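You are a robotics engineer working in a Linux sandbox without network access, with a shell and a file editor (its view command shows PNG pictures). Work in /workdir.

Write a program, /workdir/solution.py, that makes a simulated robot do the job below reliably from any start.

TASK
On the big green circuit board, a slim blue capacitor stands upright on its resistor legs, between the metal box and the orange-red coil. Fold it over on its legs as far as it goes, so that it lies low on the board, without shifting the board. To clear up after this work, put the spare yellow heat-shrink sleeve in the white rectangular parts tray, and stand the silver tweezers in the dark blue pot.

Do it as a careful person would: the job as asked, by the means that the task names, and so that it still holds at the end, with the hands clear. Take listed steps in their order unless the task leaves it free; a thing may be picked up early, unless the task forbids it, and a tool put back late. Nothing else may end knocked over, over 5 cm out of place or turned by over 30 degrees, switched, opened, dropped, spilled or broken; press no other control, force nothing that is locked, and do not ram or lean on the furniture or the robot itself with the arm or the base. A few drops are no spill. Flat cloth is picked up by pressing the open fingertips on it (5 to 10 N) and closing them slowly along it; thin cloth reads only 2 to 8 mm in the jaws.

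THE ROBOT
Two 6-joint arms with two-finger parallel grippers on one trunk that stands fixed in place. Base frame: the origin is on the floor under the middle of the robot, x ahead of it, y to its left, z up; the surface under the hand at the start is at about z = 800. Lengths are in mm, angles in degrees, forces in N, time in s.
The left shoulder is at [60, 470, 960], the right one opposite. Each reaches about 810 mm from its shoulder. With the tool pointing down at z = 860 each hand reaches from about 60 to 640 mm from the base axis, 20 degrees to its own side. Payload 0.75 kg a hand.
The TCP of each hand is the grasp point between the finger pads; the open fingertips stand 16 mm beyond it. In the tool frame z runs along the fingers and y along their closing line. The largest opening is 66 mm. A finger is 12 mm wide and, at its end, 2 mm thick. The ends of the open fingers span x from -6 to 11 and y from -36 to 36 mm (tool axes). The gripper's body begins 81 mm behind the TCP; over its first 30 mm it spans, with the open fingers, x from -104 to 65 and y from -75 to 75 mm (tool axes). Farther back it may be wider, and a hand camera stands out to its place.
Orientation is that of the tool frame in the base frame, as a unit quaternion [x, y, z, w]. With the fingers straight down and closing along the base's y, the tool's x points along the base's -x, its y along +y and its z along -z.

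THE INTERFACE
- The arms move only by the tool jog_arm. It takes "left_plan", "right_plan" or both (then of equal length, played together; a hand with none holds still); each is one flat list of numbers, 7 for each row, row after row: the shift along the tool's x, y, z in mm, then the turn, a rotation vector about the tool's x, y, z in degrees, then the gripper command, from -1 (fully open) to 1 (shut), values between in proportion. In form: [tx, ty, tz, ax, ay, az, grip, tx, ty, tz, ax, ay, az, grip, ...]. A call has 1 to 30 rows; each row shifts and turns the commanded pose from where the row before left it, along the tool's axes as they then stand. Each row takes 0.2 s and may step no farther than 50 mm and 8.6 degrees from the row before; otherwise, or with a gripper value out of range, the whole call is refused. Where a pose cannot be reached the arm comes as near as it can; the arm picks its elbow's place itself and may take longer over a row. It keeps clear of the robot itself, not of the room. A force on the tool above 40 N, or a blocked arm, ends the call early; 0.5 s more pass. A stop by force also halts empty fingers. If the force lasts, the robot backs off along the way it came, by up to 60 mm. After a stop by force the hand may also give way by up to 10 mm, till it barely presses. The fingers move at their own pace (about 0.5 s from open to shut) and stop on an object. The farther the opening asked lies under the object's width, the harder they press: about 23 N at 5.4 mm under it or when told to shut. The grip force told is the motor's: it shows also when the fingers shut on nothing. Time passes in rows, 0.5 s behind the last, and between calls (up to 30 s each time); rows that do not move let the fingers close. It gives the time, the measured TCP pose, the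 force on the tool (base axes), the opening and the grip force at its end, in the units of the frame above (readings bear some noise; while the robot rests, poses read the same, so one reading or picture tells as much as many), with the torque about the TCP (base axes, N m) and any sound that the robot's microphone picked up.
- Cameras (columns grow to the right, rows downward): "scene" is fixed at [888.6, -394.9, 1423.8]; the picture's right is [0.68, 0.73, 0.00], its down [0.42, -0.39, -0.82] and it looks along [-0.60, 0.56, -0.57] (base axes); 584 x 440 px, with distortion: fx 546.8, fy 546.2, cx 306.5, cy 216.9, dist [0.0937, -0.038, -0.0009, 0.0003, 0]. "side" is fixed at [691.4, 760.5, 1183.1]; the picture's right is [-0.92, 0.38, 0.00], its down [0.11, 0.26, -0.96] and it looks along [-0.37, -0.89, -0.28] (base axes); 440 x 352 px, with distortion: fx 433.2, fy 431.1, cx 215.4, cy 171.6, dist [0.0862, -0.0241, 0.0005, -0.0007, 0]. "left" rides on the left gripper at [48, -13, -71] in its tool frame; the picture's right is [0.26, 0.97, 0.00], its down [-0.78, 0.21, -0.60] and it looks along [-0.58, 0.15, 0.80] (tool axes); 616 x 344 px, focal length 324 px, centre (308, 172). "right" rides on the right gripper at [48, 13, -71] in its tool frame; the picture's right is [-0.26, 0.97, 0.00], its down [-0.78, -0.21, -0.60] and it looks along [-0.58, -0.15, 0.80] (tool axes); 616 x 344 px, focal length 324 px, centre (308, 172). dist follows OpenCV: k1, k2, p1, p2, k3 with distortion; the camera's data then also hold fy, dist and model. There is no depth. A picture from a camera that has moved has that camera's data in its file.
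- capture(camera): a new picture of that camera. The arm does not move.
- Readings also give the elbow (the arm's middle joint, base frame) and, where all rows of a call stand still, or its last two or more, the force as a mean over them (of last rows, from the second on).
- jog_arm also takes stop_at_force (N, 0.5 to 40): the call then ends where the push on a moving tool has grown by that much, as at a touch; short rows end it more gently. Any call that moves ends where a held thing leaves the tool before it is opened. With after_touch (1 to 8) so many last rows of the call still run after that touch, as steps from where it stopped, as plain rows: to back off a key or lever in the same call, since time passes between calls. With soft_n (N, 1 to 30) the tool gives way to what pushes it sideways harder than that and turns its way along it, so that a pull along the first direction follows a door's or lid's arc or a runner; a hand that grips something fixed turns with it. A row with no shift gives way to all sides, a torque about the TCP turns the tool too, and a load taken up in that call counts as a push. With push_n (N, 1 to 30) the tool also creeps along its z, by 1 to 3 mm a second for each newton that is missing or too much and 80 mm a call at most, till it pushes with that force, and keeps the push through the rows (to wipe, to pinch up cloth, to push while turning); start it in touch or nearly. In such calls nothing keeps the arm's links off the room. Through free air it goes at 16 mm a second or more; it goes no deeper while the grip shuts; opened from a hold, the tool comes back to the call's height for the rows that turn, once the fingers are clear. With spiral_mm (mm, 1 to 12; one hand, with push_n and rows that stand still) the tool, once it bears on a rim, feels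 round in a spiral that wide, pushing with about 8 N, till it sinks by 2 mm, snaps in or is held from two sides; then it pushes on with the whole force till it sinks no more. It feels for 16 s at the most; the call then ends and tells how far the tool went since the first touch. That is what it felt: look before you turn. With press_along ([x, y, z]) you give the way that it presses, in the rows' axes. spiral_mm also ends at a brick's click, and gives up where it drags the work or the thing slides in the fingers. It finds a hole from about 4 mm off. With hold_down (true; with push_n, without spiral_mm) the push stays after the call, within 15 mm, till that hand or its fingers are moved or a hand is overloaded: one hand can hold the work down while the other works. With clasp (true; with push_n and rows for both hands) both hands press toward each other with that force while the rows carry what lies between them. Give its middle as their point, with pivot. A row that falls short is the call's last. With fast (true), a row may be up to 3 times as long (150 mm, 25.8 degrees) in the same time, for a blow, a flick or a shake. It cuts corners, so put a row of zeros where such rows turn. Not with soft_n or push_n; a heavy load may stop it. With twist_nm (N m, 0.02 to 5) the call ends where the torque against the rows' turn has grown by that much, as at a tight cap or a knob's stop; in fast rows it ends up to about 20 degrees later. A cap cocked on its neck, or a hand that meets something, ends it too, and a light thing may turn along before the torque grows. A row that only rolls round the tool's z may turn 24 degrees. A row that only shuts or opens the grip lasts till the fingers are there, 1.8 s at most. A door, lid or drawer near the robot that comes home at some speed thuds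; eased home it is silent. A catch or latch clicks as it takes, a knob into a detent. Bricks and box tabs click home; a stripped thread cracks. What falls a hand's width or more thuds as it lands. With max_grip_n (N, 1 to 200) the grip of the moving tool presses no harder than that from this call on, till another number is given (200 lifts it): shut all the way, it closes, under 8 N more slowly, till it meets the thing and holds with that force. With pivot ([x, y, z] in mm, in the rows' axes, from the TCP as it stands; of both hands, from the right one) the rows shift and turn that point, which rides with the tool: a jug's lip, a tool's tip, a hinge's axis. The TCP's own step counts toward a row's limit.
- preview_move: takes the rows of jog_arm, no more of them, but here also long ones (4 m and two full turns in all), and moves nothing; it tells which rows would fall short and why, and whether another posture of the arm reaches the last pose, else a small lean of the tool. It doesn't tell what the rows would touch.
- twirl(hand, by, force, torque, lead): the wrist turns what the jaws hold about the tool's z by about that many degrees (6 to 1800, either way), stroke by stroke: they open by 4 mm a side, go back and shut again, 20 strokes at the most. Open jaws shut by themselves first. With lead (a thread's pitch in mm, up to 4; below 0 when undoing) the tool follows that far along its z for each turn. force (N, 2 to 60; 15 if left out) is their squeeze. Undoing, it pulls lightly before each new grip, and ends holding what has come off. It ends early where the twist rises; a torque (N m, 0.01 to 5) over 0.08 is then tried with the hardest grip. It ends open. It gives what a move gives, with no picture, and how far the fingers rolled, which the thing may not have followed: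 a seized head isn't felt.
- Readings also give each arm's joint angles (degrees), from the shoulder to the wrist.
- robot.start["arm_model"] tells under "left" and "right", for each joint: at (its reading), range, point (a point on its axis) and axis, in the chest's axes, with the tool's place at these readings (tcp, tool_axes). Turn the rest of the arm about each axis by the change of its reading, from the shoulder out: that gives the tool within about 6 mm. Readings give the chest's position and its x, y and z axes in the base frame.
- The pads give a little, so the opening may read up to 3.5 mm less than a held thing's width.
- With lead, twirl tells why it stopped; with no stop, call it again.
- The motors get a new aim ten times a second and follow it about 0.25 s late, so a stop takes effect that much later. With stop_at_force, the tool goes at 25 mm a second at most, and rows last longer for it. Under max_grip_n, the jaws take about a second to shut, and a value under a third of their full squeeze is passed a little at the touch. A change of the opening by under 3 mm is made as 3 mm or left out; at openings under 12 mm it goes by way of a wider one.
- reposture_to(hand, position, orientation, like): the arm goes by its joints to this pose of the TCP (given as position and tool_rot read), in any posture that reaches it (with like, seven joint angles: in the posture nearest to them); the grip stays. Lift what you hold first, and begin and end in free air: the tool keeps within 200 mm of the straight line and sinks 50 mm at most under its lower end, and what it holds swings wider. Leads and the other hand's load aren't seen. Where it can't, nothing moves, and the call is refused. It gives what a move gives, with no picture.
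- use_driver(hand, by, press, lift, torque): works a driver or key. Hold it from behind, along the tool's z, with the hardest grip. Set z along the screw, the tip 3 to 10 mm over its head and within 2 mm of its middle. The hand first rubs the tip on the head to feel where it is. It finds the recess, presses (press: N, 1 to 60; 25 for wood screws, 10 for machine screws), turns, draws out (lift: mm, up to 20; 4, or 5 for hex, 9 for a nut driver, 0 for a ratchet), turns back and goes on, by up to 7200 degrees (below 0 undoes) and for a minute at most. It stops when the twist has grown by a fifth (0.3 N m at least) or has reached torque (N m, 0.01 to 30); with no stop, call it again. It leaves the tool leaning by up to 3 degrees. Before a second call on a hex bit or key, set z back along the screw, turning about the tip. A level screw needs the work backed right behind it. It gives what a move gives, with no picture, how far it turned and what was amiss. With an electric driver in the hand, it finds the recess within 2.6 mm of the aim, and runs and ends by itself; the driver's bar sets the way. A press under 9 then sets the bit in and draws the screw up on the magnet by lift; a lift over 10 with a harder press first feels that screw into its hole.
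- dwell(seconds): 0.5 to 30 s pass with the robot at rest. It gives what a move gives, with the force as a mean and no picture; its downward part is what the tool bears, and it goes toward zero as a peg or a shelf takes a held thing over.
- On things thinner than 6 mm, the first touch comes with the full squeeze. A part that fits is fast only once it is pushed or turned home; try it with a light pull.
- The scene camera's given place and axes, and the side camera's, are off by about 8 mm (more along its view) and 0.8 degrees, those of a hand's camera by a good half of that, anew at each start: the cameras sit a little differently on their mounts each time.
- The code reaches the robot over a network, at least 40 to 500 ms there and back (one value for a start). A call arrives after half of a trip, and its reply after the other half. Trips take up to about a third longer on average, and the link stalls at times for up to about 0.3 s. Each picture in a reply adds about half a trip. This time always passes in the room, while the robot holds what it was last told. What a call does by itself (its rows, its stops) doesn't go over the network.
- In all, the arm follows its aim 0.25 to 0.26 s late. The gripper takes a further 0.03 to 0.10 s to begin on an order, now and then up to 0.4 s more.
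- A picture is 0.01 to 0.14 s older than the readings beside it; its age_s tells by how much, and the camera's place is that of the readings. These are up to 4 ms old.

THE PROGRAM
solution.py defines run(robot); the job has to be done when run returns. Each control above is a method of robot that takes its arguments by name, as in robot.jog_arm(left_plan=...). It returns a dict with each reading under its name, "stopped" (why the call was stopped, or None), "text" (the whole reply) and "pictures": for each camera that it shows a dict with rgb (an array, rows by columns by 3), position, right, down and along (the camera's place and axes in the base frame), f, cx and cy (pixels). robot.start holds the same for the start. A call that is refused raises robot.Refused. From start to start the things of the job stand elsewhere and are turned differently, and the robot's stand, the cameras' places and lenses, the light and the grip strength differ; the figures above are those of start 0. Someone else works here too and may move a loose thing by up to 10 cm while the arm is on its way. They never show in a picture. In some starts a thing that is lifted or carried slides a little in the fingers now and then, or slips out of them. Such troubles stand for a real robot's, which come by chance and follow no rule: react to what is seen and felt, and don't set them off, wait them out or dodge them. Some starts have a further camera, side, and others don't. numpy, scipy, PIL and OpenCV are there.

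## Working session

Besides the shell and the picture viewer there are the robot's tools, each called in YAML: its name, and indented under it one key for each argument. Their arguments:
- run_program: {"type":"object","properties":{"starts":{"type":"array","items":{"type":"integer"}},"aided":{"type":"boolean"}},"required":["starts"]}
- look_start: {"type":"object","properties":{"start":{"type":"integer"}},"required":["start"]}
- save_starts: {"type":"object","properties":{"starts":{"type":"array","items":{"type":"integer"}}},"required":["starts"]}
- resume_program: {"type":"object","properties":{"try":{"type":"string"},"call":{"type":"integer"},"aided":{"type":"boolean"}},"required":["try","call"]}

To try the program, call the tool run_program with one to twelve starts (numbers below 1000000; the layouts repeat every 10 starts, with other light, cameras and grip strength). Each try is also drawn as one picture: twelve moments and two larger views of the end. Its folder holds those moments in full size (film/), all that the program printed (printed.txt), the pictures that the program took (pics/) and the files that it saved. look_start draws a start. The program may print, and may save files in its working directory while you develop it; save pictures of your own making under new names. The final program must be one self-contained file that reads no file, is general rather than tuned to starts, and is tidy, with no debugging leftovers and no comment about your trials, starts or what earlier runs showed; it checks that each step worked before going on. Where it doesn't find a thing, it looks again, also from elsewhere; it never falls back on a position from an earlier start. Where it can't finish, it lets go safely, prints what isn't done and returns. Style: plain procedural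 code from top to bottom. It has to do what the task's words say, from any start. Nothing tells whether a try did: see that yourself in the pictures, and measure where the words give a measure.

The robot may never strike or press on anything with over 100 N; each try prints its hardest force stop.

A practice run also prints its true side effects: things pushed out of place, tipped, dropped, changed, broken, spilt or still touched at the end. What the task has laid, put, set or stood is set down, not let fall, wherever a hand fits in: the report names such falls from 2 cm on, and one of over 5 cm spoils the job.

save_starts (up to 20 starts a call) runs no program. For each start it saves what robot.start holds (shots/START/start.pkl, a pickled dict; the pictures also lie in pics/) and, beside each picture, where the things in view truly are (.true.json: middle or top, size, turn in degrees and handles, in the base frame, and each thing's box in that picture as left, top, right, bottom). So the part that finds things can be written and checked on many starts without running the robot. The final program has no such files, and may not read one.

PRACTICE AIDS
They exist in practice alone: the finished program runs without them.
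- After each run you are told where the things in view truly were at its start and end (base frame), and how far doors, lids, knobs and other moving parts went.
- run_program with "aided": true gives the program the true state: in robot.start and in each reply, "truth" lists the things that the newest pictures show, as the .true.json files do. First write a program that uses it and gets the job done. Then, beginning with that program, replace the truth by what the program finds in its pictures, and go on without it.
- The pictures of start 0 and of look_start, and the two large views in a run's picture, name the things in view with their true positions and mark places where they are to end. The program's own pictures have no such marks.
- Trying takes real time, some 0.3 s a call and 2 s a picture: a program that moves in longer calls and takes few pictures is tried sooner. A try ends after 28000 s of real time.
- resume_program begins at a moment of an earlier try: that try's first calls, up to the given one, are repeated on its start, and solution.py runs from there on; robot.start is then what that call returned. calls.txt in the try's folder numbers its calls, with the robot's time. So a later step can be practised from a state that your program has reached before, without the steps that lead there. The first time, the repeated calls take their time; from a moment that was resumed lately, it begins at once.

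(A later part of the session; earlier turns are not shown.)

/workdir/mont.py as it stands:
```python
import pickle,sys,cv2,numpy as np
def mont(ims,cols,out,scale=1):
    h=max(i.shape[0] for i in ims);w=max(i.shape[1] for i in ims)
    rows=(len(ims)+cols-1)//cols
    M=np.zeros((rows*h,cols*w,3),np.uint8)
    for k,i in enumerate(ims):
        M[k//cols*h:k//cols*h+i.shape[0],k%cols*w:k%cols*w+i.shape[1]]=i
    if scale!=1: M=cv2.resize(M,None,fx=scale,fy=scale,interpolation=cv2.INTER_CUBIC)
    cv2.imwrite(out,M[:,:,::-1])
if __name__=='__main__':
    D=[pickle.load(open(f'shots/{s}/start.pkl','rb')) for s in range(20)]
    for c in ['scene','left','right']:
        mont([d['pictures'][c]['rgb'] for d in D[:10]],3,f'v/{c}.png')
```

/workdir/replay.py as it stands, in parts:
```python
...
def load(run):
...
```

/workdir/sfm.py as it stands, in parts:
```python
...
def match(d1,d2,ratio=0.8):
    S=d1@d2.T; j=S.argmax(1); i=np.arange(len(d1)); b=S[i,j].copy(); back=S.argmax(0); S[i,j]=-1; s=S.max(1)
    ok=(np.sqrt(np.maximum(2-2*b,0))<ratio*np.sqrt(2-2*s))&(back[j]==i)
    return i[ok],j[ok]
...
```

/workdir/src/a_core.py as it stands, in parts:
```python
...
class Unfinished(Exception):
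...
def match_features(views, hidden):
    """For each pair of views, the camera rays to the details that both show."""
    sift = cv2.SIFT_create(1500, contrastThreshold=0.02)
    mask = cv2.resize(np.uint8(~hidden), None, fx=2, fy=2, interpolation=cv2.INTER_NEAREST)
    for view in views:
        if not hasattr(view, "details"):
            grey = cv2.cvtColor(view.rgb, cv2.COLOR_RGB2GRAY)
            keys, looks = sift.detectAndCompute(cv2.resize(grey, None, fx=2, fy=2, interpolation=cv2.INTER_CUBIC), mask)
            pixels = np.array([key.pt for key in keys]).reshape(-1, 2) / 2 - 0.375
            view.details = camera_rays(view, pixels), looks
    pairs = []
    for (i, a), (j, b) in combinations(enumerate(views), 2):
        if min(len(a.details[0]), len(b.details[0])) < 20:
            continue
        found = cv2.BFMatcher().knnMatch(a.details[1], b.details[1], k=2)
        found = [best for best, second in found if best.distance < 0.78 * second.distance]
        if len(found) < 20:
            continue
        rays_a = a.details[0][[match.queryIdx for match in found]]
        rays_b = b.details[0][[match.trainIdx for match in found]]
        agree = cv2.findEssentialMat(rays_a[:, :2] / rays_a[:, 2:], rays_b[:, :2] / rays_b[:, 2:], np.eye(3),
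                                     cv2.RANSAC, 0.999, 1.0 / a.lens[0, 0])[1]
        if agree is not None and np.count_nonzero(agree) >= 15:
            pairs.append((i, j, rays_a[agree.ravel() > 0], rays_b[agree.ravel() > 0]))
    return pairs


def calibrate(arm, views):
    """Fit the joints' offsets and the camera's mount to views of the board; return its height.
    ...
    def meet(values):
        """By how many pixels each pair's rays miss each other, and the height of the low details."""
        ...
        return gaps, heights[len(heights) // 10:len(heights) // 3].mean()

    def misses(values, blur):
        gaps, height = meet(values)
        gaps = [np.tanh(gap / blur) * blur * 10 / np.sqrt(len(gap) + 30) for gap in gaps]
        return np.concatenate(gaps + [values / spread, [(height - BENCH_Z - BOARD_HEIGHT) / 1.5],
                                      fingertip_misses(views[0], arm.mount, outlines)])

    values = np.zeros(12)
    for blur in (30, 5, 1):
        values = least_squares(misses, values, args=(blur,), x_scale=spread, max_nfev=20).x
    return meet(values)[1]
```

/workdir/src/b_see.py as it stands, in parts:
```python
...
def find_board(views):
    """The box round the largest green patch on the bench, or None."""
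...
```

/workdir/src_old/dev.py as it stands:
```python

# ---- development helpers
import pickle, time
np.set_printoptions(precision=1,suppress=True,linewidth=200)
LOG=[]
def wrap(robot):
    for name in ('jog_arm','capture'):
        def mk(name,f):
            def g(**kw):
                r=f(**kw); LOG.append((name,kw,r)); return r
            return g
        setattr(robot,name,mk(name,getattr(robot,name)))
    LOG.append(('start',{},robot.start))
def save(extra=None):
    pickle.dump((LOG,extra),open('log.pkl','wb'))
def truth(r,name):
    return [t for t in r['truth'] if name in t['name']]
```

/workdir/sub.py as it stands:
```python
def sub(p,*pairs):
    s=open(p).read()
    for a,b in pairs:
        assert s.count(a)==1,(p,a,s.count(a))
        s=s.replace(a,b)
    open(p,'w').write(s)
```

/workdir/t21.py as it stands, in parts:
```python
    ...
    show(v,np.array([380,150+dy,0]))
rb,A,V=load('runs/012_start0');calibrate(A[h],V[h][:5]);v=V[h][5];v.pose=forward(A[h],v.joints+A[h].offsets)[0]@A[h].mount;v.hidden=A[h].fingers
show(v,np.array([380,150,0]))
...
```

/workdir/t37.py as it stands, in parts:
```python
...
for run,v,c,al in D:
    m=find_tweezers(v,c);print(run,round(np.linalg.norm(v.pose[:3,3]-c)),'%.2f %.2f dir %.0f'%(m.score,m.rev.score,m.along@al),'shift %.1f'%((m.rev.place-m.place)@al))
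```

```bash
cd /workdir && cat src/c_fold.py
```

```text
# ---------------------------------------------------------------- looking for things

SLEEVE = SimpleNamespace(name="sleeve", find=find_sleeve, least=0.55, opening=24.0, closed=3.5,
                         hold_at=0.0, look_from=20.0, ways=(1, -1))
TWEEZERS = SimpleNamespace(name="tweezers", find=find_tweezers, least=0.65, opening=23.0, closed=0.0,
                           hold_at=-39.0, look_from=85.0, ways=(1,))
TRAY = SimpleNamespace(name="tray", find=find_tray, least=0.45)
POT = SimpleNamespace(name="pot", find=find_pot, least=0.75)
CLOSE_STATIONS = [(175, -20), (170, 30), (180, 70)]


def nearer_arm(arm, place):
    return min((arm, arm.other), key=lambda each: np.linalg.norm(each.shoulder - place))


def locate_board(arm):
    """The board as the fixed cameras show it, or else as the hand's camera does from here and there."""
    views = fixed_views(arm.robot)
    for y in (0, 200, -200, 400, -400):
        board = find_board(views)
        if board is not None:
            return board
        park(arm.other)
        views = look_around(arm, np.array([560, y, BENCH_Z]), [(380, 0)]) or views
    raise Unfinished("the board cannot be found")


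def survey(arm, board, aside=0):
    """Views of the board from several sides, on which the arm is then calibrated."""
    park(arm.other)
    distance = np.linalg.norm(level(board.place - arm.shoulder)) / 2
    stations = [(share * distance, bearing + aside) for share, bearing in ((1.2, 0), (1, -33), (0.88, 0), (1, 35))]
    views = [make_view(arm.robot.start["pictures"][arm.side], arm)] + look_around(arm, board.place, stations)
    calibrate(arm, views)
    return views


def study_capacitor(arm, board):
    """Find the upright capacitor from afar and then from close by; it folds across the board's length."""
    for aside in (0, 15, -15):
        views = survey(arm, board, aside)
        board = find_board(views) or board
        rough = find_capacitor(views, board)
        close = [] if rough is None else look_around(arm, rough, CLOSE_STATIONS, 70)
        if len(close) > 1:
            calibrate(arm, views + close)
            body, board = centre_capacitor(close, rough), find_board(views + close) or board
            foot, ahead = body - BODY_HEIGHT * UP, np.cross(board.along, UP) * np.sign(board.along @ (body - board.place))
            angle = fold_angle(close, foot, ahead)
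            if angle is not None and abs(angle) < 8:
                return SimpleNamespace(foot=foot, ahead=ahead, angle=0.0, aim=rough, views=close)
    raise Unfinished("the upright capacitor cannot be found")


def places_to_look(arm, kind):
    """Where a thing was seen last, where the fixed cameras suggest it, and then the bench piece by piece."""
    if kind.name in arm.seen:
        yield arm.seen[kind.name]
    park(arm)
    for match in sorted(map(kind.find, fixed_views(arm.robot)), key=lambda match: -match.score):
        yield match.place
    for x, y in product((370, 520), (0, 150, 300, -150, 450)):
        yield np.array([x, y * np.sign(arm.shoulder[1]), BENCH_Z])


def search(arm, kind):
    """Find a thing in the middle of a close view of this hand's camera."""
    for guess in places_to_look(arm, kind):
        place = guess
        for bearing in (0, 10, 50, -50):
            for view in look_around(arm, place, [(290, bearing)]):
                match = kind.find(view, place)
                match.view = view
                if match.score > kind.least and np.linalg.norm(level(match.place - place)) < 35:
                    arm.seen[kind.name] = match.place
                    return match
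                place = match.place if match.score > 0.7 * kind.least else None
            if place is None or np.linalg.norm(level(place - guess)) > 180:
                break
    raise Unfinished("the %s cannot be found" % kind.name)


def pot_points(pot):
    """Points on the pot's wall, for the hand to keep clear of."""
    ring = np.array([turn(angle * UP)[:, 0] for angle in range(0, 360, 6)])
    return np.vstack([pot.place + POT_RADIUS * ring - depth * UP for depth in range(0, 80, 10)])


def tray_points(tray):
    """Points on the tray's rim, for the hand to keep clear of."""
    ring = np.array([turn(angle * UP)[:, 0] for angle in range(0, 360, 6)])
    half_sides = np.array([tray.along / (TRAY_LENGTH / 2), np.cross(UP, tray.along) / (TRAY_WIDTH / 2)])
    return tray.place + ring / np.abs(ring @ half_sides.T).max(axis=1, keepdims=True)


def best_pose(arm, poses, opening, obstacles):
    """Of poses listed with their costs, the one that the hand reaches best and with room round it, or None."""
    rated = []
    for cost, pose in poses:
        room = clearance(pose, opening, obstacles)
        joints = joints_for(arm, pose) if room > 1 else None
        if joints is not None:
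            strain = max(0, WELL_BENT - joints[2], joints[2] - 135) + max(0, 20 - abs(joints[4])) + abs(joints[5]) / 40
            rated.append((cost + strain + 3 * max(0, 10 - room), pose))
    return min(rated, key=lambda pair: pair[0], default=(np.inf, None))


# ---------------------------------------------------------------- folding the capacitor

HOLDING_FORCE, FOLDING_FORCE = 16.0, 13.0


def leaning_pose(place, toward, lean, drift=0.0, roll=0.0):
    """The fingertips at the place, swung by `lean` toward a direction and drifting to its left."""
    side = np.cross(UP, toward)
    along = unit(np.sin(np.radians(lean)) * toward + drift * side - np.cos(np.radians(lean)) * UP)
    across = unit(side - along * (side @ along))
    return make_pose(place, np.column_stack([np.cross(across, along), across, along]) @ turn(roll * UP))


def holding_pose(arm):
    """The pose of shut fingers on a bare patch of the board, as near the capacitor as the other hand lets them."""
    park(arm.other)
    views = survey(arm, locate_board(arm))
    board, obstacles = find_board(views), pot_points(search(arm, POT))
    if board is None:
        raise Unfinished("the %s hand does not see the board" % arm.side)
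    points = grid(board.place, [160, 160], 1.5)
    room = 1.5 * ndimage.distance_transform_edt(vote(views, "green", points) > 0.4)
    off_middle = (points - board.place) @ board.along * np.sign(board.along @ (arm.shoulder - board.place))
    costs = np.abs(off_middle - 75) / 3 + 5 * (12 - room).clip(0)
    chosen = (costs == ndimage.minimum_filter(costs, 9)) & (room > 7) & (off_middle > 68)
    poses = []
    for cost, spot in zip(costs[chosen], points[chosen]):
        for lean, swing, roll in product(range(22, 47, 2), range(-40, 41, 10), (-30, 0, 30)):
            pose = leaning_pose(spot, turn(swing * UP) @ unit(level(spot - arm.shoulder)), lean, roll=roll)
            if EASY_STRETCH - 8 < stretch(arm, pose) < EASY_STRETCH + 16:
                poses.append((cost + abs(swing) / 4 + abs(roll) / 15, pose))
    pose = best_pose(arm, poses, 0.0, obstacles)[1]
    if pose is None:
        raise Unfinished("the %s hand has no room to hold the board" % arm.side)
    return pose


def rest_on_board(arm, pose):
    """Set the shut fingers down lightly, by lowering upper arm and forearm together. True if they are there."""
    joints, lowering = joints_for(arm, pose), np.array([0, 1.0, 0.6, 0, 0, 0])
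    if not travel(arm, forward(arm, joints + arm.offsets - 3.5 * lowering)[0]):
        return False
    set_opening(arm, 0.0)
    move_joints(arm, [joints - 1.8 * lowering], pace=8, rests=3)
    if vote([look(arm)], "green", grid(pose[:3, 3], [14, 14], 1.0)).mean() < 0.1:
        raise Unfinished("the board is no longer where it was")
    move_joints(arm, [joints - 0.7 * lowering], pace=8, rests=2)
    move_joints(arm, [joints], pace=4, push=-1.0 * UP)
    return np.linalg.norm(hand_pose(arm)[:3, 3] - pose[:3, 3]) < 14


def on_lead(arm, capacitor, angle, radius):
    """The pose of the shut hand on the capacitor's free lead, when that is folded by this angle.

    The fingers' flat faces the arm at first. The hand leans away from the metal box, and leans ahead
    more as the fold goes on, so that shoulder and elbow each keep moving one way.
    """
    foot, ahead, side = capacitor.foot, capacitor.ahead, np.cross(UP, capacitor.ahead)
    bearing = unit(level(foot - arm.shoulder)) @ side
    drift = np.sign(bearing) * np.interp(abs(bearing), [0.45, 0.51], [0.14, 0.2])
    last = leaning_pose(on_arc(foot, ahead, FULL_FOLD, 36), ahead, 38, drift)
    wanted_stretch = np.clip(stretch(arm, last), 576, 591) + 3.0 * (1 - angle / FULL_FOLD)
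    place = on_arc(foot, ahead, angle, radius) + on_arc(LEAD_ASIDE * side, ahead, angle - 90, 2.0)
    roll = 90 - np.interp(angle, [0, 55], [35 * bearing, 0])
    leans = np.arange(50.0, 9.0, -2.0)
    stretches = [stretch(arm, leaning_pose(place, ahead, lean, drift, roll)) for lean in leans]
    return leaning_pose(place, ahead, np.interp(wanted_stretch, stretches, leans), drift, roll)


def look_at_capacitor(arm, capacitor, stations):
    """New close views of the capacitor, lined up with the first ones, and how far the board seems shifted."""
    views = look_around(arm, capacitor.aim, stations, 70)
    shifts = [line_up(view, capacitor.views, capacitor.foot + 3 * UP - 12 * capacitor.ahead) for view in views]
    views = [view for view, shift in zip(views, shifts) if shift is not None]
    if not views:
        raise Unfinished("the board is no longer where it was")
    return views, np.mean([shift for shift in shifts if shift is not None], axis=0)


def reach_behind(arm, capacitor):
    """Bring the shut fingers behind the lead. True if they are there."""
    poses = [on_lead(arm, capacitor, capacitor.angle - back, radius)
             for back, radius in ((24, 76), (20, 59), (16, 50), (10, 45))]
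    if not travel(arm, raised(arm, poses[0], 100), 100, rests=0):
        return False
    set_opening(arm, 0.0)
    if not (move(arm, poses[:2], pace=12, rests=2) and move(arm, poses[2:3], pace=5, rests=2)
            and move(arm, poses[3:], pace=4, rests=3)):
        return False
    settle(arm, poses[3], 7.0)
    return np.linalg.norm(hand_pose(arm)[:3, 3] - poses[3][:3, 3]) < 11


def fold_over(arm, capacitor):
    """Follow the lead through the rest of its fold in one go, and press it down at the end."""
    out = unit(level(capacitor.foot - arm.shoulder))
    angles = np.arange(FULL_FOLD, capacitor.angle - 6, -6.0)[::-1]
    poses = [on_lead(arm, capacitor, angle, np.interp(angle, [0, FULL_FOLD], [44, 42])) for angle in angles]
    pushes = [on_arc(0.0, out, angle + 105, np.interp(angle - capacitor.angle, [0, 15], [0, 3.5])) for angle in angles]
    move(arm, poses + poses[-1:], pace=11, rests=2, push=pushes + [on_arc(0.0, out, 175, FOLDING_FORCE)])


def lift_off(arm):
    """Take any push off the fingers, lift them, and open them."""
    if hand_pose(arm)[2, 3] < BENCH_Z + 70:
        move(arm, [hand_pose(arm), raised(arm, hand_pose(arm), 75)], pace=12, rests=0)
    if arm.grip > -1.0:
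        set_opening(arm, FULL_OPENING)


def fold_capacitor(arm):
    """Fold the capacitor with one hand while the other holds the board down, till it is seen to lie low."""
    board = locate_board(arm)
    pusher = nearer_arm(arm, board.place)
    holder = pusher.other
    first = study_capacitor(pusher, board)
    hold = holding_pose(holder)
    angle = 0.0
    for _ in range(4):
        park(pusher)
        pushed = False
        if rest_on_board(holder, hold):
            shift = look_at_capacitor(pusher, first, CLOSE_STATIONS[:1])[1]
            now = SimpleNamespace(foot=first.foot + shift, ahead=first.ahead, angle=angle)
            pushed = reach_behind(pusher, now) and any(press(holder, -HOLDING_FORCE * UP) for _ in range(3))
            if pushed:
                fold_over(pusher, now)
        lift_off(pusher)
        lift_off(holder)
        park(holder)
        before, angle = angle, fold_angle(look_at_capacitor(pusher, first, CLOSE_STATIONS)[0], first.foot, first.ahead)
        if angle is None:
            raise Unfinished("the capacitor no longer shows in the pictures")
        if angle > FULL_FOLD - 2.6 or (pushed and min(before, angle) > FULL_FOLD - 7 and angle < before + 1):
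            return True
    raise Unfinished("the capacitor is folded by only %.0f degrees" % angle)
```

```bash
cd /workdir && cat src/d_tidy.py src/e_main.py src/dev.py
```

```text
# ---------------------------------------------------------------- clearing up

def grasp_pose(arm, kind, thing, obstacles):
    """The cost and pose of a grasp across the thing's width, with the fingertips on the bench."""
    place = level(thing.place + kind.hold_at * thing.along) + BENCH_Z * UP
    poses = []
    for way, lean, skew in product(kind.ways, (0, -12, 12, -24, 24, -36, 36), (0, -10, 10)):
        ahead = turn(skew * UP) @ thing.along * -way
        poses.append((1.5 * abs(lean) + 2 * abs(skew), make_pose(place, hand_axes(ahead, ahead, lean))))
    return best_pose(arm, poses, kind.opening, obstacles)


def touch_down(arm, pose):
    """Lower the hand till it stops on what is under the pose, then take the push off it again."""
    for depth in (0, 4, 8, 12):
        height = hand_pose(arm)[2, 3]
        move(arm, [shifted(pose, -depth * UP)], pace=5, rests=2, push=0 * UP)
        if depth > 0 and height - hand_pose(arm)[2, 3] < 2.0:
            break
    press(arm, 1.0 * UP, rests=1)


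def is_holding(arm, kind):
    return kind.closed + 1.5 < arm.opening < 14.0


def pick_up(arm, kind, thing, obstacles):
    """Take a thing off the bench after a last look from right over it. The grasp's pose, or None."""
    for _ in range(3):
        pose = grasp_pose(arm, kind, thing, obstacles)[1]
        if pose is None:
            raise Unfinished("the %s hand cannot get at the %s" % (arm.side, kind.name))
        over = raised(arm, shifted(pose, kind.look_from * unit(level(pose[:3, 0]))), 45)
        if clearance(over, FULL_OPENING, obstacles) < 15:
            over = raised(arm, over, 100)
        if not travel(arm, over, rests=4):
            return None
        seen = kind.find(look(arm), thing.place)
        if seen.score < 0.8 * kind.least:
            return None
        still = np.linalg.norm(seen.place - thing.place) < 12 and max(np.multiply(kind.ways, seen.along @ thing.along)) > 0.98
        thing.place, thing.along = seen.place, seen.along
        if still:
            break
    else:
        return None
    pose = grasp_pose(arm, kind, thing, obstacles)[1]
    if pose is None:
        return None
    set_opening(arm, kind.opening)
    if not travel(arm, shifted(pose, 12 * UP), over[2, 3] - BENCH_Z):
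        return None
    settle(arm, shifted(pose, 12 * UP), 3.5)
    touch_down(arm, pose)
    set_opening(arm, kind.closed)
    grasp = hand_pose(arm)
    move(arm, [raised(arm, grasp, 30)], pace=10, rests=2)
    return grasp if is_holding(arm, kind) else None


def let_go(arm):
    """Open the fingers just enough, lift them, and open them fully."""
    set_opening(arm, max(arm.opening + 8.0, 14.0))
    lift_off(arm)


def put_back(arm, kind, grasp):
    """If the thing is still held, lay it down where it was picked up."""
    if is_holding(arm, kind) and travel(arm, shifted(grasp, 15 * UP), CLEAR_HEIGHT):
        touch_down(arm, grasp)
        let_go(arm)


def lay_in_tray(arm, grasp, room, pot):
    """Carry the sleeve low to the free place in the tray and set it down there."""
    lying = unit(level(grasp[:3, 0]))
    poses = []
    for way, lean in product((1, -1), (0, 12, 24, 36)):
        swing = np.degrees(np.arctan2(np.cross(lying, way * room.along)[2], way * lying @ room.along))
        out = np.cross(unit(level(room.place - arm.shoulder)), UP)
        axes = turn(lean * out) @ turn(swing * UP) @ grasp[:3, :3]
        poses.append((1.5 * lean, make_pose(level(room.place) + (BENCH_Z + TRAY_FLOOR) * UP, axes)))
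    pose = best_pose(arm, poses, 14.0, pot_points(pot))[1]
    if pose is None:
        raise Unfinished("the %s hand cannot reach into the tray" % arm.side)
    past_pot = np.linalg.norm(level(np.linspace(grasp[:3, 3], pose[:3, 3], 12) - pot.place), axis=1).min() < 110
    over = shifted(pose, 22 * UP)
    if travel(arm, over, CLEAR_HEIGHT if past_pot else 30) and is_holding(arm, SLEEVE):
        settle(arm, over, 2.5)
        touch_down(arm, shifted(pose, 2 * UP))
        let_go(arm)
        arm.seen[SLEEVE.name] = room.place


def put_sleeve_in_tray(arm):
    """True if the sleeve is seen to lie in the tray; otherwise make one try at putting it there."""
    pot = SimpleNamespace(place=arm.seen[POT.name]) if POT.name in arm.seen else search(arm, POT)
    tray, sleeve = search(arm, TRAY), search(arm, SLEEVE)
    if in_box(sleeve.place, tray, -8):
        return True
    room = find_room(tray.view, tray)
    grasp = pick_up(arm, SLEEVE, sleeve, np.vstack([pot_points(pot), tray_points(tray)]))
    if grasp is not None:
        try:
            lay_in_tray(arm, grasp, room, pot)
        finally:
            put_back(arm, SLEEVE, grasp)
    return False


def holding_upright(foot, pointing, place, ahead, slant):
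    """The hand's pose that puts the foot of held tweezers at the place, their top slanting ahead.

    The foot and the way they point are given in the hand's axes.
    """
    axes = hand_axes(ahead, ahead, 90 - slant - np.degrees(np.arctan2(pointing[2], pointing[0])))
    return make_pose(place - axes @ foot, axes)


def standing_pose(arm, tweezers, grasp, pot):
    """The cost and pose in which held tweezers stand on the pot's floor, about to lean on its far rim."""
    poses = []
    for slant, bearing in product((15, 9, 21), range(-60, 61, 20)):
        ahead = turn(bearing * UP) @ unit(level(pot.place - arm.shoulder))
        aside = POT_RADIUS - 8 - (POT_HEIGHT - POT_FLOOR) * np.tan(np.radians(slant))
        place = level(pot.place) + aside * ahead + (BENCH_Z + POT_FLOOR) * UP
        poses.append((abs(slant - 15) + abs(bearing) / 10, holding_upright(*as_held(tweezers, grasp), place, ahead, slant)))
    return best_pose(arm, poses, 16.0, pot_points(pot))


def as_held(tweezers, grasp):
    """The tweezers' foot and the way they point, in the axes of the hand that grasps them."""
    foot = tweezers.place + TWEEZERS_LENGTH / 2 * tweezers.along - grasp[:3, 3]
    return foot @ grasp[:3, :3] * [1, 0, 1], tweezers.along @ grasp[:3, :3]


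def follow_pot(arm, pot):
    """True if the scene camera shows that the pot has been moved; its place is then moved by as much."""
    before, now = pot.from_afar, find_pot(fixed_view(arm.robot, "scene"), pot.place)
    if min(before.score, now.score) < POT.least or np.linalg.norm(now.place - before.place) < 8:
        return False
    pot.place, pot.from_afar = pot.place + now.place - before.place, now
    arm.seen[POT.name] = pot.place
    return True


def stand_in_pot(arm, grasp, tweezers, pot):
    """Turn the held tweezers points down over the pot, lower them to its floor and let go."""
    held = as_held(tweezers, grasp)
    for _ in range(3):
        pose = standing_pose(arm, tweezers, grasp, pot)[1]
        if pose is None:
            raise Unfinished("the %s hand cannot reach into the pot" % arm.side)
        ahead = np.cross(pose[:3, 1], UP)
        over = holding_upright(*held, pot.place + 28 * UP, ahead, 5)
        before = raised(arm, make_pose(over[:3, 3], hand_axes(ahead, ahead, 30)), 0)
        arrived = move(arm, [raised(arm, hand_pose(arm), 150), before, over], pace=30, rests=3)
        if not is_holding(arm, TWEEZERS):
            return
        if arrived and not follow_pot(arm, pot):
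            break
    else:
        return
    settle(arm, over, 4.0)
    move(arm, [holding_upright(*held, pot.place - 20 * UP, ahead, 9), shifted(pose, 12 * UP - 4 * ahead)], pace=12, rests=3)
    touch_down(arm, pose)
    set_opening(arm, 26.0)
    move(arm, [shifted(pose, 10 * UP - 20 * pose[:3, 2]), shifted(over, -25 * over[:3, 2])], pace=12, rests=0)
    set_opening(arm, FULL_OPENING)
    move(arm, [before], pace=30, rests=0)


def effort(arm, tweezers, pot, obstacles):
    """How awkward it is for this arm to pick the tweezers up and to stand them in the pot."""
    cost, grasp = grasp_pose(arm, TWEEZERS, tweezers, obstacles)
    return cost if grasp is None else cost + standing_pose(arm, tweezers, grasp, pot)[0]


def tweezers_stand_in_pot(arm):
    """Look into the pot, from up to three sides."""
    pot = search(arm, POT)
    return shows_tweezers_in(pot.view, pot) or any(
        shows_tweezers_in(view, find_pot(view, pot.place))
        for bearing in (50, -50) for view in look_around(arm, pot.place, [(290, bearing)]))


def stand_tweezers_in_pot(arm):
    """Make one try at standing the tweezers in the pot. True if they are then seen to stand there."""
    pot = search(arm, POT)
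    pot.from_afar = find_pot(fixed_view(arm.robot, "scene"), pot.place)
    obstacles = np.vstack([pot_points(pot), tray_points(search(arm, TRAY))])
    tweezers = search(arm, TWEEZERS)
    efforts = [effort(each, tweezers, pot, obstacles) for each in (arm, arm.other)]
    if efforts[0] > efforts[1] + 10 or np.isinf(efforts[0]):
        raise Unfinished("the %s hand is badly placed for the tweezers and the pot" % arm.side)
    grasp = pick_up(arm, TWEEZERS, tweezers, obstacles)
    if grasp is None:
        return False
    try:
        stand_in_pot(arm, grasp, tweezers, pot)
    finally:
        put_back(arm, TWEEZERS, grasp)
    lift_off(arm)
    return tweezers_stand_in_pot(arm)


# ---------------------------------------------------------------- the job

def keep_trying(job, step, arm, tries):
    """Repeat a step till it sees its work done, changing hands where one cannot go on. Returns the arm last used."""
    reason = "it was not seen to be done"
    for _ in range(tries):
        try:
            if step is not fold_capacitor:
                park(arm.other)
                if arm.fingers is None:
                    survey(arm, locate_board(arm))
            if step(arm):
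                print("Done:", job)
                return
            lift_off(arm)
        except (Unfinished, arm.robot.Refused) as error:
            reason, arm = error, arm.other
            print('retry', error)
            clear_away(arm)
    print("Not done: %s (%s)" % (job, reason))


def clear_away(arm):
    """Lift and open both hands and park them, as far as that can be done."""
    for each, action in product((arm, arm.other), (lift_off, park)):
        try:
            action(each)
        except (Unfinished, arm.robot.Refused) as error:
            print("The %s arm could not be cleared away: %s" % (each.side, error))


def run(robot):
    left, right = make_arm(robot, "left"), make_arm(robot, "right")
    left.other, right.other = right, left
    left.seen = right.seen = {}
    keep_trying("fold the capacitor over", fold_capacitor, left, 3)
    keep_trying("put the sleeve in the tray", put_sleeve_in_tray, left, 7)
    keep_trying("stand the tweezers in the pot", stand_tweezers_in_pot, left, 8)
    clear_away(left)

# ---- development helpers
import pickle, time
np.set_printoptions(precision=1,suppress=True,linewidth=200)
LOG=[];NOTES=[]
def say(*a):
    NOTES.append((len(LOG),)+a); print(len(LOG),*a)
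def newest(name):
    for n,kw,r in LOG[::-1]:
        if n!='jog_arm':
            t=[t for t in r.get('truth',[]) if name in t['name'] and 'centre' in t]
            if t: return t[0]
def spy(name,after):
    f=globals()[name]
    def g(*a,**k):
        r=f(*a,**k)
        try: after(r,*a,**k)
        except Exception as e: print('spy',name,repr(e))
        return r
    globals()[name]=g
def err(arm,pose): return hand_pose(arm)[:3,3]-pose[:3,3]
def cap():
    c=newest('upright blue'); return c and (c['now'],c['pivot'][:2])
spy('rest_on_board',lambda r,a,p:say('rest',r,err(a,p)))
spy('reach_behind',lambda r,a,c:say('behind',r,err(a,on_lead(a,c,c.angle-10,45))))
spy('fold_over',lambda r,a,c:say('end',err(a,on_lead(a,c,68,42))))
spy('fold_angle',lambda r,*a:len(LOG)>30 and say('angle',r,cap()))
spy('search',lambda r,a,k:NOTES.append((len(LOG),a.side[0],k.name,r.place[:2],r.score)))
def tilt():
    t=newest('curved'); return t and (t['centre'],t['tilt'])
spy('shows_tweezers_in',lambda r,*a:say('in pot',r,tilt()))
SEEN=[]
def record(kind):
    f=kind.find
    def g(view,near=None):
        m=f(view,near)
        if view.arm is not None: SEEN.append((kind.name,len(LOG)-1,view.arm.side,view.pose.copy(),near,m.place,m.along,m.score))
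        return m
    kind.find=g
for kind in (SLEEVE,TWEEZERS,TRAY,POT): record(kind)
spy('pick_up',lambda r,a,k,t,o:say('picked',r is not None,a.opening,None if r is None else ('z %.1f'%r[2,3],(r[:3,3]-t.place)[:2],round(np.degrees(np.arccos(-r[2,2]))))))
spy('follow_pot',lambda r,a,p:r and say('pot moved',p.place))
spy('play',lambda r,a,*x,**k:r or say('STOP',a.side,(LOG[-1][2]['stopped'] or '')[:70] or [l[:110] for l in LOG[-1][2]['text'].split('\n') if 'reach' in l]))
job=run
def run(robot):
    for name in ('jog_arm','capture'):
        def mk(name,f):
            def g(**kw):
                r=f(**kw); LOG.append((name,kw,r)); return r
            return g
        setattr(robot,name,mk(name,getattr(robot,name)))
    LOG.append(('start',{},robot.start))
    try: job(robot)
    finally: pickle.dump((LOG,NOTES),open('log.pkl','wb'));pickle.dump(SEEN,open('seen.pkl','wb'))
```

```bash
cd /workdir && ls runs | tail -12; ls runs/022* | head -40; cat replay.py calls.py lastpics.py sub.py; df -h . | tail -1
```

```text
018_start7
019_start0
019_start2
019_start4
020_start0
020_start1
020_start3
021_start3
022_start2
022_start5
022_start6
022_start7
runs/022_start2:
calls.txt
film
film.png
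log.pkl
pics
printed.txt
seen.pkl
solution.py

runs/022_start5:
calls.txt
film
film.png
log.pkl
pics
printed.txt
seen.pkl
solution.py

runs/022_start6:
calls.txt
film
film.png
log.pkl
pics
printed.txt
seen.pkl
solution.py

runs/022_start7:
calls.txt
film
film.png
log.pkl
pics
printed.txt
seen.pkl
solution.py
import pickle,time,sys
exec(open('/workdir/src/a_core.py').read())
import sfm
np.set_printoptions(precision=1,suppress=True,linewidth=200)
def load(run):
    L,extra=pickle.load(open(run+'/log.pkl','rb'))
    rb=SimpleNamespace(start=L[0][2]);A={h:make_arm(rb,h) for h in('left','right')};A["left"].other,A["right"].other=A["right"],A["left"]
    V={h:[make_view(rb.start['pictures'][h],A[h])] for h in A}
    for i,(n,kw,r) in enumerate(L[1:]):
        if n=='jog_arm':
            for h in A: take_readings(A[h],r)
        elif kw['camera'] in A:
            v=make_view(r['pictures'][kw['camera']],A[kw['camera']]);v.truth=r.get('truth');v.call=i+1;V[kw['camera']].append(v)
    return rb,A,V
import pickle,sys,numpy as np
np.set_printoptions(precision=1,suppress=True,linewidth=200)
L,extra=pickle.load(open(sys.argv[1]+'/log.pkl','rb'))
a=int(sys.argv[2]) if len(sys.argv)>2 else 0; b=int(sys.argv[3]) if len(sys.argv)>3 else 999
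for i,(n,kw,r) in enumerate(L):
    if n!='jog_arm' or not a<=i<=b: continue
    h='left' if 'left_plan' in kw else 'right'
    print(i,f"{r['time']:.1f}",h[0],len(kw[h+'_plan'])//7,r[h+'_position'],np.array(r[h+'_joint angles'])[[0,1,3,4,5,6]],'F',r[h+'_contact_force'],'op',r[h+'_opening'],r[h+'_grasp_force'],r['stopped'] or '',[l for l in r['text'].split('\n')[1:] if not l.startswith(('right_','left_','chest','left joints','right joints','stopped'))] or '')
import pickle,sys,cv2
from mont import mont
L,_=pickle.load(open(sys.argv[1]+'/log.pkl','rb'));a,b=int(sys.argv[2]),int(sys.argv[3]);cams=sys.argv[4].split(',') if len(sys.argv)>4 else None
ims=[]
for i,(n,kw,r) in enumerate(L):
    if n=='capture' and a<=i<=b and (not cams or kw['camera'] in cams):
        im=r['pictures'][kw['camera']]['rgb'].copy();cv2.putText(im,str(i),(5,20),0,0.6,(255,0,0),2);ims.append(im)
mont(ims,min(3,len(ims)),'v/a.png')
def sub(p,*pairs):
    s=open(p).read()
    for a,b in pairs:
        assert s.count(a)==1,(p,a,s.count(a))
        s=s.replace(a,b)
    open(p,'w').write(s)
/dev/vda        252G  3.4G   78G   5% /
```

```bash
cd /workdir && cat runs/022_start2/printed.txt; python - <<'E'
import pickle
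L,N=pickle.load(open('runs/022_start2/log.pkl','rb'))
print([(i,kw['camera']) for i,(n,kw,r) in enumerate(L) if n=='capture'])
E
python lastpics.py runs/022_start2 14 34 right
```

```text
retry the right hand has no room to hold the board
55 angle 1.5 (-0.0, [663.0, 107.0])
76 rest True [-1.5  0.8  1.1]
84 behind True [0.3 0.2 4. ]
86 end [-8.4 -4.6 -6.4]
98 angle 70.0 (68.0, [662.0, 106.0])
Done: fold the capacitor over
118 picked True 6.7 ('z 797.9', array([ 0.6, -0.6]), 0)
Done: put the sleeve in the tray
retry the left hand is badly placed for the tweezers and the pot
157 picked True 7.2 ('z 798.6', array([34.8, 11.7]), 1)
170 in pot True ([413.0, -235.0, 851.0], 57)
Done: stand the tweezers in the pot
[(1, 'scene'), (2, 'side'), (5, 'left'), (7, 'left'), (9, 'left'), (11, 'left'), (13, 'left'), (15, 'left'), (17, 'left'), (19, 'scene'), (20, 'side'), (22, 'right'), (24, 'right'), (26, 'right'), (28, 'right'), (30, 'scene'), (31, 'side'), (33, 'right'), (35, 'right'), (37, 'right'), (39, 'scene'), (40, 'side'), (42, 'left'), (44, 'left'), (46, 'left'), (48, 'left'), (50, 'left'), (52, 'left'), (54, 'left'), (56, 'scene'), (57, 'side'), (59, 'right'), (61, 'right'), (63, 'right'), (65, 'right'), (67, 'right'), (69, 'right'), (73, 'right'), (77, 'left'), (93, 'left'), (95, 'left'), (97, 'left'), (99, 'scene'), (100, 'side'), (102, 'left'), (104, 'scene'), (105, 'side'), (107, 'left'), (109, 'left'), (127, 'left'), (129, 'left'), (131, 'left'), (132, 'scene'), (134, 'left'), (136, 'scene'), (137, 'side'), (139, 'left'), (142, 'right'), (143, 'scene'), (145, 'right'), (147, 'right'), (149, 'right'), (159, 'scene'), (169, 'right')]
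```

View /workdir/v/a.png

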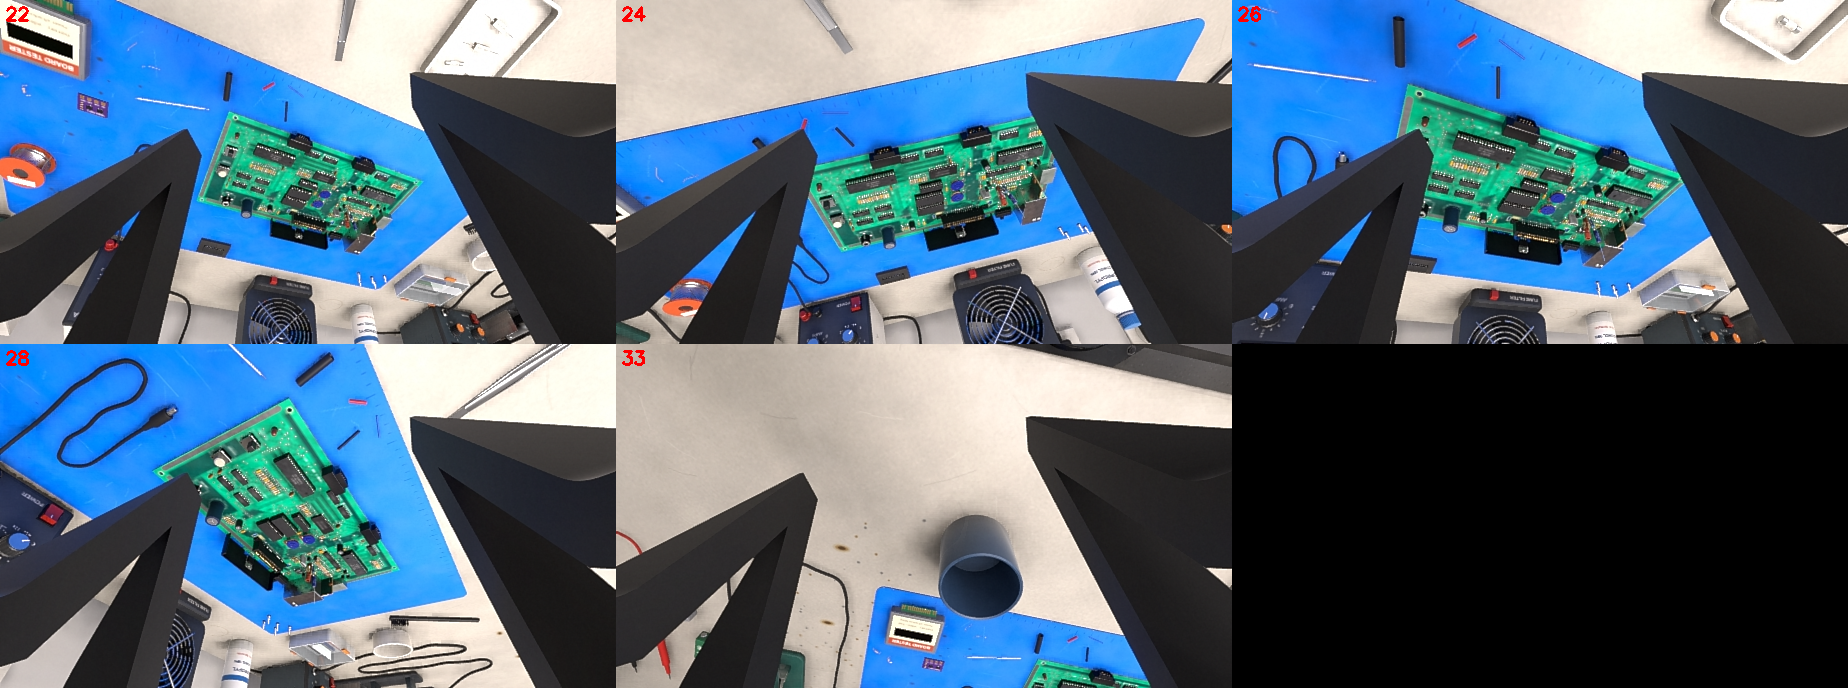

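```bash
cd /workdir && cat t40.py; cat > t41.py <<'E'
import sys
exec(open('replay.py').read()); exec(open('src/b_see.py').read())
rb,A,V=load('runs/022_start2')
arm=A['right']
print([getattr(v,'call',0) for v in V['right']])
for idx in ([0,1,2,3,4],[0,8,9,10,11]):
    views=[V['right'][i] for i in idx]
    z=calibrate(arm,views)
    pairs=match_features(views,arm.fingers)
    print(z,arm.offsets,arm.mount[:3,3]-arm.given_mount[:3,3],[(i,j,len(a)) for i,j,a,b in pairs],arm.fingers.sum())
    b=find_board(views);print(b.place,b.length,b.width)
    cv2.imwrite('v/f%d.png'%idx[1],np.uint8(arm.fingers)*255)
E
python t41.py
```

```text
exec(open('replay.py').read())
for f in 'b_see c_fold d_tidy'.split(): exec(open(f'src/{f}.py').read())
from mont import mont
ims=[]
for run in ('022_start2','022_start6'):
    rb,A,V=load('runs/'+run);a=A['right'];vs=V['right']
    print(run,[getattr(v,'call',0) for v in vs[:8]]);views=vs[:5] if vs[4].call<31 else vs[:4];calibrate(a,views)
    for v in vs: v.pose=forward(a,v.joints+a.offsets)[0]@a.mount;v.hidden=a.fingers
    board=find_board(views);points=grid(board.place,[160,160],1.0);g=vote(views,'green',points);print(board)
    room=ndimage.distance_transform_edt(g>0.4);off=(points-board.place)@board.along*np.sign(board.along@(a.shoulder-board.place));print('max room',room[off>68].max())
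    ims+=[np.uint8(np.dstack([g*255,g*255,(room>7)*255]))]
    v=vs[len(views)+1];ims.append(cv2.resize(v.rgb,(575,321)))
    if run[-1]=='6':
        h=forward(a,v.joints+a.offsets)[0][:3,3];P=grid(np.append(h[:2],805.5),[14,14],1.);print(h,vote([v],'green',P).mean(),project(v,P[14,14]))
print(a.limits.T)
L=pickle.load(open('runs/022_start6/log.pkl','rb'))[0]
for i in (169,171): ims.append(cv2.resize(L[i][2]['pictures']['right']['rgb'],(575,321)))
cv2.imwrite('v/a.png',np.vstack([np.hstack([ims[0],ims[1],ims[4]]),np.hstack([ims[2],ims[3],ims[5]])])[...,::-1])
[0, 22, 24, 26, 28, 33, 35, 37, 59, 61, 63, 65, 67, 69, 73, 142, 145, 147, 149, 169]
805.5221828819059 [-0.   2.1 -0.5  0.1 -8.7 -5.1] [-1.5  3.9  4.6] [(0, 1, 53), (0, 2, 71), (0, 3, 31), (0, 4, 15), (1, 2, 54), (1, 3, 118), (1, 4, 59), (2, 3, 61), (2, 4, 37), (3, 4, 59)] 69612
[792.8 193.7 805.5] 449.0751647949219 338.070068359375
805.6072441255794 [-0.   0.1  0.   1.5  3.5  0.4] [-5.4  0.8  1.3] [(0, 1, 71), (0, 2, 81), (0, 3, 57), (0, 4, 31), (1, 2, 59), (1, 3, 140), (1, 4, 78), (2, 3, 71), (2, 4, 15), (3, 4, 46)] 70006
[628.   39.  805.5] 278.0 164.0
```

```bash
cd /workdir && cat > t42.py <<'E'
import sys
exec(open('replay.py').read())
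src=open('src/a_core.py').read().replace("        values = least_squares(misses, values, args=(blur,), x_scale=spread, max_nfev=20).x","        r=least_squares(misses, values, args=(blur,), x_scale=spread, max_nfev=20);values=r.x;print(blur,r.nfev,r.cost,values,[round(float(np.median(np.abs(g))),1) for g in meet(values)[0]],r.fun[-15:])")
src=src.replace("    values = np.zeros(12)\n","    values = np.zeros(12);print([round(float(np.median(np.abs(g))),1) for g in meet(values)[0]],meet(values)[1],misses(values,30)[-15:])\n")
exec(src); exec(open('src/b_see.py').read())
rb,A,V=load('runs/022_start2')
arm=A['right']
for idx in ([0,1,2,3,4],[0,8,9,10,11]):
    views=[V['right'][i] for i in idx]
    z=calibrate(arm,views)
E
python t42.py
```

```text
[2.9, 4.9, 34.3, 68.7, 1.4, 2.0, 4.7, 1.7, 3.7, 1.9] 806.754304640451 [ 0.8 11.6  8.7  5.5  1.9 -1.5 -4.7 -8.1  0.4  3.   5.9  8.4 10.5 12.3 13.7]
30 20 33689.7911979148 [ -0.   21.3 -43.7  -4.4  32.  -15.3  -5.5  17.7  11.2   9.6  -2.3   5. ] [3.7, 4.5, 3.2, 15.2, 4.5, 7.2, 6.3, 5.3, 10.9, 5.3] [ 6.6  0.8  0.3 -0.2 -0.7 -1.3 -4.1 -4.7  1.8  0.6 -0.6 -1.6 -2.1 -1.9 11.9]
5 20 4046.249879517169 [  0.   -3.4   8.8  -4.7 -10.1  -4.7  -5.3  11.1   5.5   5.8  -0.5   1.7] [2.0, 2.8, 0.7, 24.9, 3.7, 7.6, 15.4, 4.3, 1.8, 5.3] [-2.  -0.8 -0.7 -0.4 -0.   1.  -0.2 -0.4 -1.4 -1.2 -0.9 -0.5  0.3  1.6  3.1]
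1 20 273.8276322509209 [-0.   2.1 -0.5  0.1 -8.7 -5.1 -1.5  3.9  4.6  1.9 -2.6  0.4] [1.7, 15.3, 0.8, 43.3, 10.7, 3.8, 11.3, 1.8, 1.2, 0.5] [ 0.  -0.5 -0.5 -0.3  0.   0.7 -0.1 -0.3  0.8 -0.  -0.3 -0.5 -0.4  0.2  1.1]
[1.1, 3.5, 3.2, 69.5, 2.1, 2.1, 5.9, 1.4, 3.9, 2.9] 799.185229438062 [-4.2 11.6  8.7  5.5  1.9 -1.5 -4.7 -8.1  0.4  3.2  6.3  9.  11.3 13.1 14.6]
30 12 15912.619328663712 [ 0.   3.8 -6.5  0.2  8.8 -5.3 -1.1  8.7  0.8  3.9 -1.2  1.6] [1.1, 0.9, 0.8, 53.6, 1.8, 1.2, 2.3, 1.8, 4.0, 1.6] [-2.4  2.1  0.2 -1.7 -3.4 -4.4 -6.3 -7.1 -4.7 -3.6 -2.1 -0.5  1.6  3.8  6.4]
5 6 746.5542467432992 [ 0.   0.1 -0.1  1.5  3.5  0.5 -5.5  0.7  1.2  0.2  0.5 -0. ] [0.1, 0.1, 0.2, 76.7, 0.2, 0.1, 0.1, 0.2, 0.3, 0.2] [ 0.2  0.1 -0.1 -0.2 -0.2  0.3  0.1 -0.5  0.5 -0.2 -0.3 -0.4 -0.3  0.1  1. ]
1 8 55.7059516566612 [-0.   0.1  0.   1.5  3.5  0.4 -5.4  0.8  1.3  0.2  0.5 -0. ] [0.1, 0.2, 0.2, 76.5, 0.2, 0.1, 0.1, 0.2, 0.3, 0.2] [ 0.1  0.1 -0.1 -0.2 -0.2  0.3  0.1 -0.6  0.5 -0.2 -0.3 -0.4 -0.3  0.1  1. ]
```

```bash
cd /workdir && ls runs/*/log.pkl | wc -l; python - <<'E'
from sub import sub
sub('src/a_core.py',
("""        found = [best for best, second in found if best.distance < 0.78 * second.distance]
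""","""        found = [best for best, second in found if best.distance < 0.78 * second.distance]
        found = list({match.trainIdx: match for match in sorted(found, key=lambda match: -match.distance)}.values())
"""))
E
cat > t43.py <<'E'
import sys,glob
exec(open('replay.py').read())
src=open('src/a_core.py').read().replace("    return meet(values)[1]","    return meet(np.zeros(12))[0],meet(values)[0]")
exec(src); exec(open('src/b_see.py').read())
for run in sorted(glob.glob('runs/*/log.pkl'))[int(sys.argv[1])::2]:
    run=run[:-8]
    if run<'runs/012': continue
    try: rb,A,V=load(run)
    except Exception as e: print(run,repr(e)); continue
    for h in A:
        views=V[h][:5]
        if len(views)<5: continue
        try: g0,g=calibrate(A[h],views)
        except Unfinished as e: print(run,h,e); continue
        b=find_board(views)
        print(run[5:],h[0],[int(np.median(np.abs(x))) for x in g0],'%.2f %.2f'%(np.median(np.abs(np.concatenate(g))),max(np.median(np.abs(x)) for x in g)),A[h].offsets,b and (round(b.length),round(b.width)),flush=True)
E
python t43.py 0 > o0.txt & python t43.py 1 > o1.txt; wait; sort o0.txt o1.txt
```

```text
38
012_start0 l [4, 10, 4, 1, 6, 0, 5, 6, 7] 0.17 0.44 [-0.  -0.3  0.6 -2.8  1.4 -3.2] (280, 167)
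012_start0 r [3, 3, 9, 3, 5, 2, 2, 6, 4] 0.18 0.28 [ 0.  -0.1  0.5 -3.4  0.5  2. ] (278, 161)
013_start0 l [4, 10, 5, 5, 0, 5, 6, 14, 8] 0.17 0.27 [ 0.  -0.3  0.5 -2.7  1.4 -3.2] (276, 168)
013_start0 r [3, 3, 8, 3, 6, 3, 3, 6, 4] 0.20 0.51 [ 0.  -0.2  0.8 -3.4  0.4  1.9] (275, 159)
014_start0 l [3, 1, 4, 9, 5, 0, 6, 7, 13, 6] 0.17 0.34 [ 0.  -0.5  0.7 -2.7  1.2 -3.1] (277, 166)
014_start0 r [3, 1, 8, 2, 5, 3, 2, 6, 4] 0.19 0.39 [-0.   0.1  0.2 -3.3  0.7  2.1] (279, 161)
014_start7 l [1, 7, 0, 6, 7, 4, 7, 7] 0.14 0.21 [ 0.  -0.3  0.2  5.  -0.7 -1.6] (278, 165)
014_start7 r [3, 0, 3, 0, 4, 4, 5, 4] 0.15 0.68 [ 0.  -0.   0.   1.3 -0.   1.9] (280, 164)
015_start0 l [3, 1, 5, 10, 5, 0, 6, 7, 12, 6] 0.18 0.23 [-0.  -0.5  0.9 -2.7  1.2 -3.1] (274, 166)
015_start0 r [3, 1, 8, 3, 5, 2, 3, 4] 0.18 0.22 [ 0.  -0.2  0.6 -3.3  0.3  2.1] (282, 159)
015_start7 l [1, 8, 0, 6, 8, 4, 6, 11, 7] 0.14 0.18 [ 0.  -0.2 -0.2  4.9 -0.5 -1.7] (278, 169)
015_start7 r [3, 0, 3, 0, 3, 3, 3] 0.16 0.23 [-0.  -0.1  0.1  1.3 -0.1  2. ] (281, 159)
016_start0 l [4, 1, 5, 10, 5, 1, 6, 7, 12, 6] 0.14 0.25 [ 0.  -0.3  0.3 -2.7  1.6 -3.1] (278, 167)
016_start7 l [1, 9, 1, 6, 8, 5, 7, 7] 0.14 0.19 [ 0.  -0.2 -0.3  4.9 -0.4 -1.6] (278, 168)
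017_start7 l [0, 9, 1, 6, 8, 4, 6, 7] 0.14 0.19 [-0.  -0.1 -0.3  4.9 -0.4 -1.7] (277, 167)
018_start0 l [4, 1, 5, 9, 5, 1, 6, 7, 12, 6] 0.17 0.24 [-0.  -0.6  1.  -2.8  1.  -3.1] (276, 166)
018_start0 r [3, 1, 8, 2, 5, 3, 2, 6, 4] 0.19 0.39 [-0.   0.1  0.2 -3.3  0.7  2.1] (279, 161)
018_start7 l [1, 7, 0, 6, 7, 4, 7, 7] 0.13 0.16 [-0.  -0.1 -0.5  4.9 -0.3 -1.7] (278, 168)
018_start7 r [3, 0, 3, 3, 0, 3, 3, 3] 0.13 0.32 [-0.  -0.1 -0.   1.3  0.1  1.9] (278, 164)
019_start0 l [4, 1, 5, 10, 5, 1, 6, 7, 11, 6] 0.15 0.36 [-0.  -0.5  0.7 -2.7  1.3 -3. ] (278, 167)
019_start0 r [3, 1, 8, 7, 3, 6, 2, 3, 7, 4] 0.17 0.27 [-0.  -0.1  0.6 -3.3  0.5  2. ] (279, 159)
019_start2 l [2, 3, 1, 2, 1, 1, 1] 0.12 0.27 [ 0.   0.2 -0.4  1.4 -0.9  0.1] (280, 164)
019_start2 r [2, 4, 4, 1, 1, 4, 1, 2, 2] 0.16 0.27 [ 0.   0.2 -0.5  1.4  3.8  0.6] (279, 164)
019_start4 l [4, 7, 5, 2, 2, 1, 0, 2] 0.14 0.20 [-0.   0.1 -0.1  0.5  3.3 -3. ] (278, 164)
019_start4 r [1, 2, 3, 0, 2, 1, 0, 1, 0] 0.15 0.20 [-0.   0.4 -0.9  0.4 -0.3 -3.1] (284, 158)
020_start0 l [3, 1, 4, 10, 5, 1, 6, 7, 7] 0.14 0.41 [ 0.  -0.1  0.  -2.7  1.8 -3.1] (275, 167)
020_start0 r [3, 1, 8, 3, 5, 3, 3, 6, 4] 0.18 0.23 [ 0.  -0.3  0.8 -3.3  0.4  2. ] (278, 158)
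020_start1 l [3, 1, 3, 4, 2, 0, 2, 2] 0.17 0.91 [ 0.  -0.2  0.5 -2.1 -2.  -1.8] (280, 181)
020_start1 r [1, 2, 2, 3, 6, 4, 6] 0.15 0.18 [-0.   0.1  0.5 -3.  -1.9 -0.7] (275, 159)
020_start3 l [4, 9, 5, 2, 2, 3, 8, 5] 0.22 0.43 [-0.   0.3 -0.5  0.1 -0.8 -5.3] (276, 162)
020_start3 r [1, 1, 4, 3, 3, 2, 1, 1] 0.22 0.28 [-0.  -0.4  0.6  2.   3.5 -2.2] (276, 156)
022_start2 l [2, 3, 1, 2, 1, 1, 1] 0.16 0.36 [-0.  -0.   0.   1.5 -1.2  0.2] (280, 164)
022_start2 r [2, 4, 4, 1, 2, 4, 1, 3, 1] 0.17 0.25 [ 0.   0.2 -0.4  1.5  3.8  0.5] (279, 164)
022_start5 l [0, 4, 3, 0, 3, 2, 1, 1] 0.18 0.38 [-0.   0.2 -0.6  1.8 -1.9 -1.4] (276, 165)
022_start5 r [1, 2, 2, 0, 3, 4, 2, 4, 3] 0.17 0.22 [ 0.  -0.5  1.1  2.6  0.4  0.1] (278, 158)
022_start6 l [1, 6, 1, 1, 2, 1, 2, 2, 4, 2] 0.19 1.15 [-0.  -0.1  0.2  0.   0.1  2. ] (278, 162)
022_start6 r [1, 3, 6, 6, 4, 11, 8, 15, 8] 0.17 0.22 [-0.   0.2  0.  -4.3  0.1 -1.2] (278, 158)
022_start7 l [1, 7, 1, 6, 4, 4, 6, 6] 0.14 0.20 [-0.  -0.2 -0.3  4.9 -0.3 -1.7] (278, 166)
022_start7 r [3, 0, 3, 0, 3, 2, 3] 0.14 0.20 [-0.  -0.  -0.1  1.2  0.   2. ] (279, 160)
runs/021_start3 ValueError('too many values to unpack (expected 2)')
```

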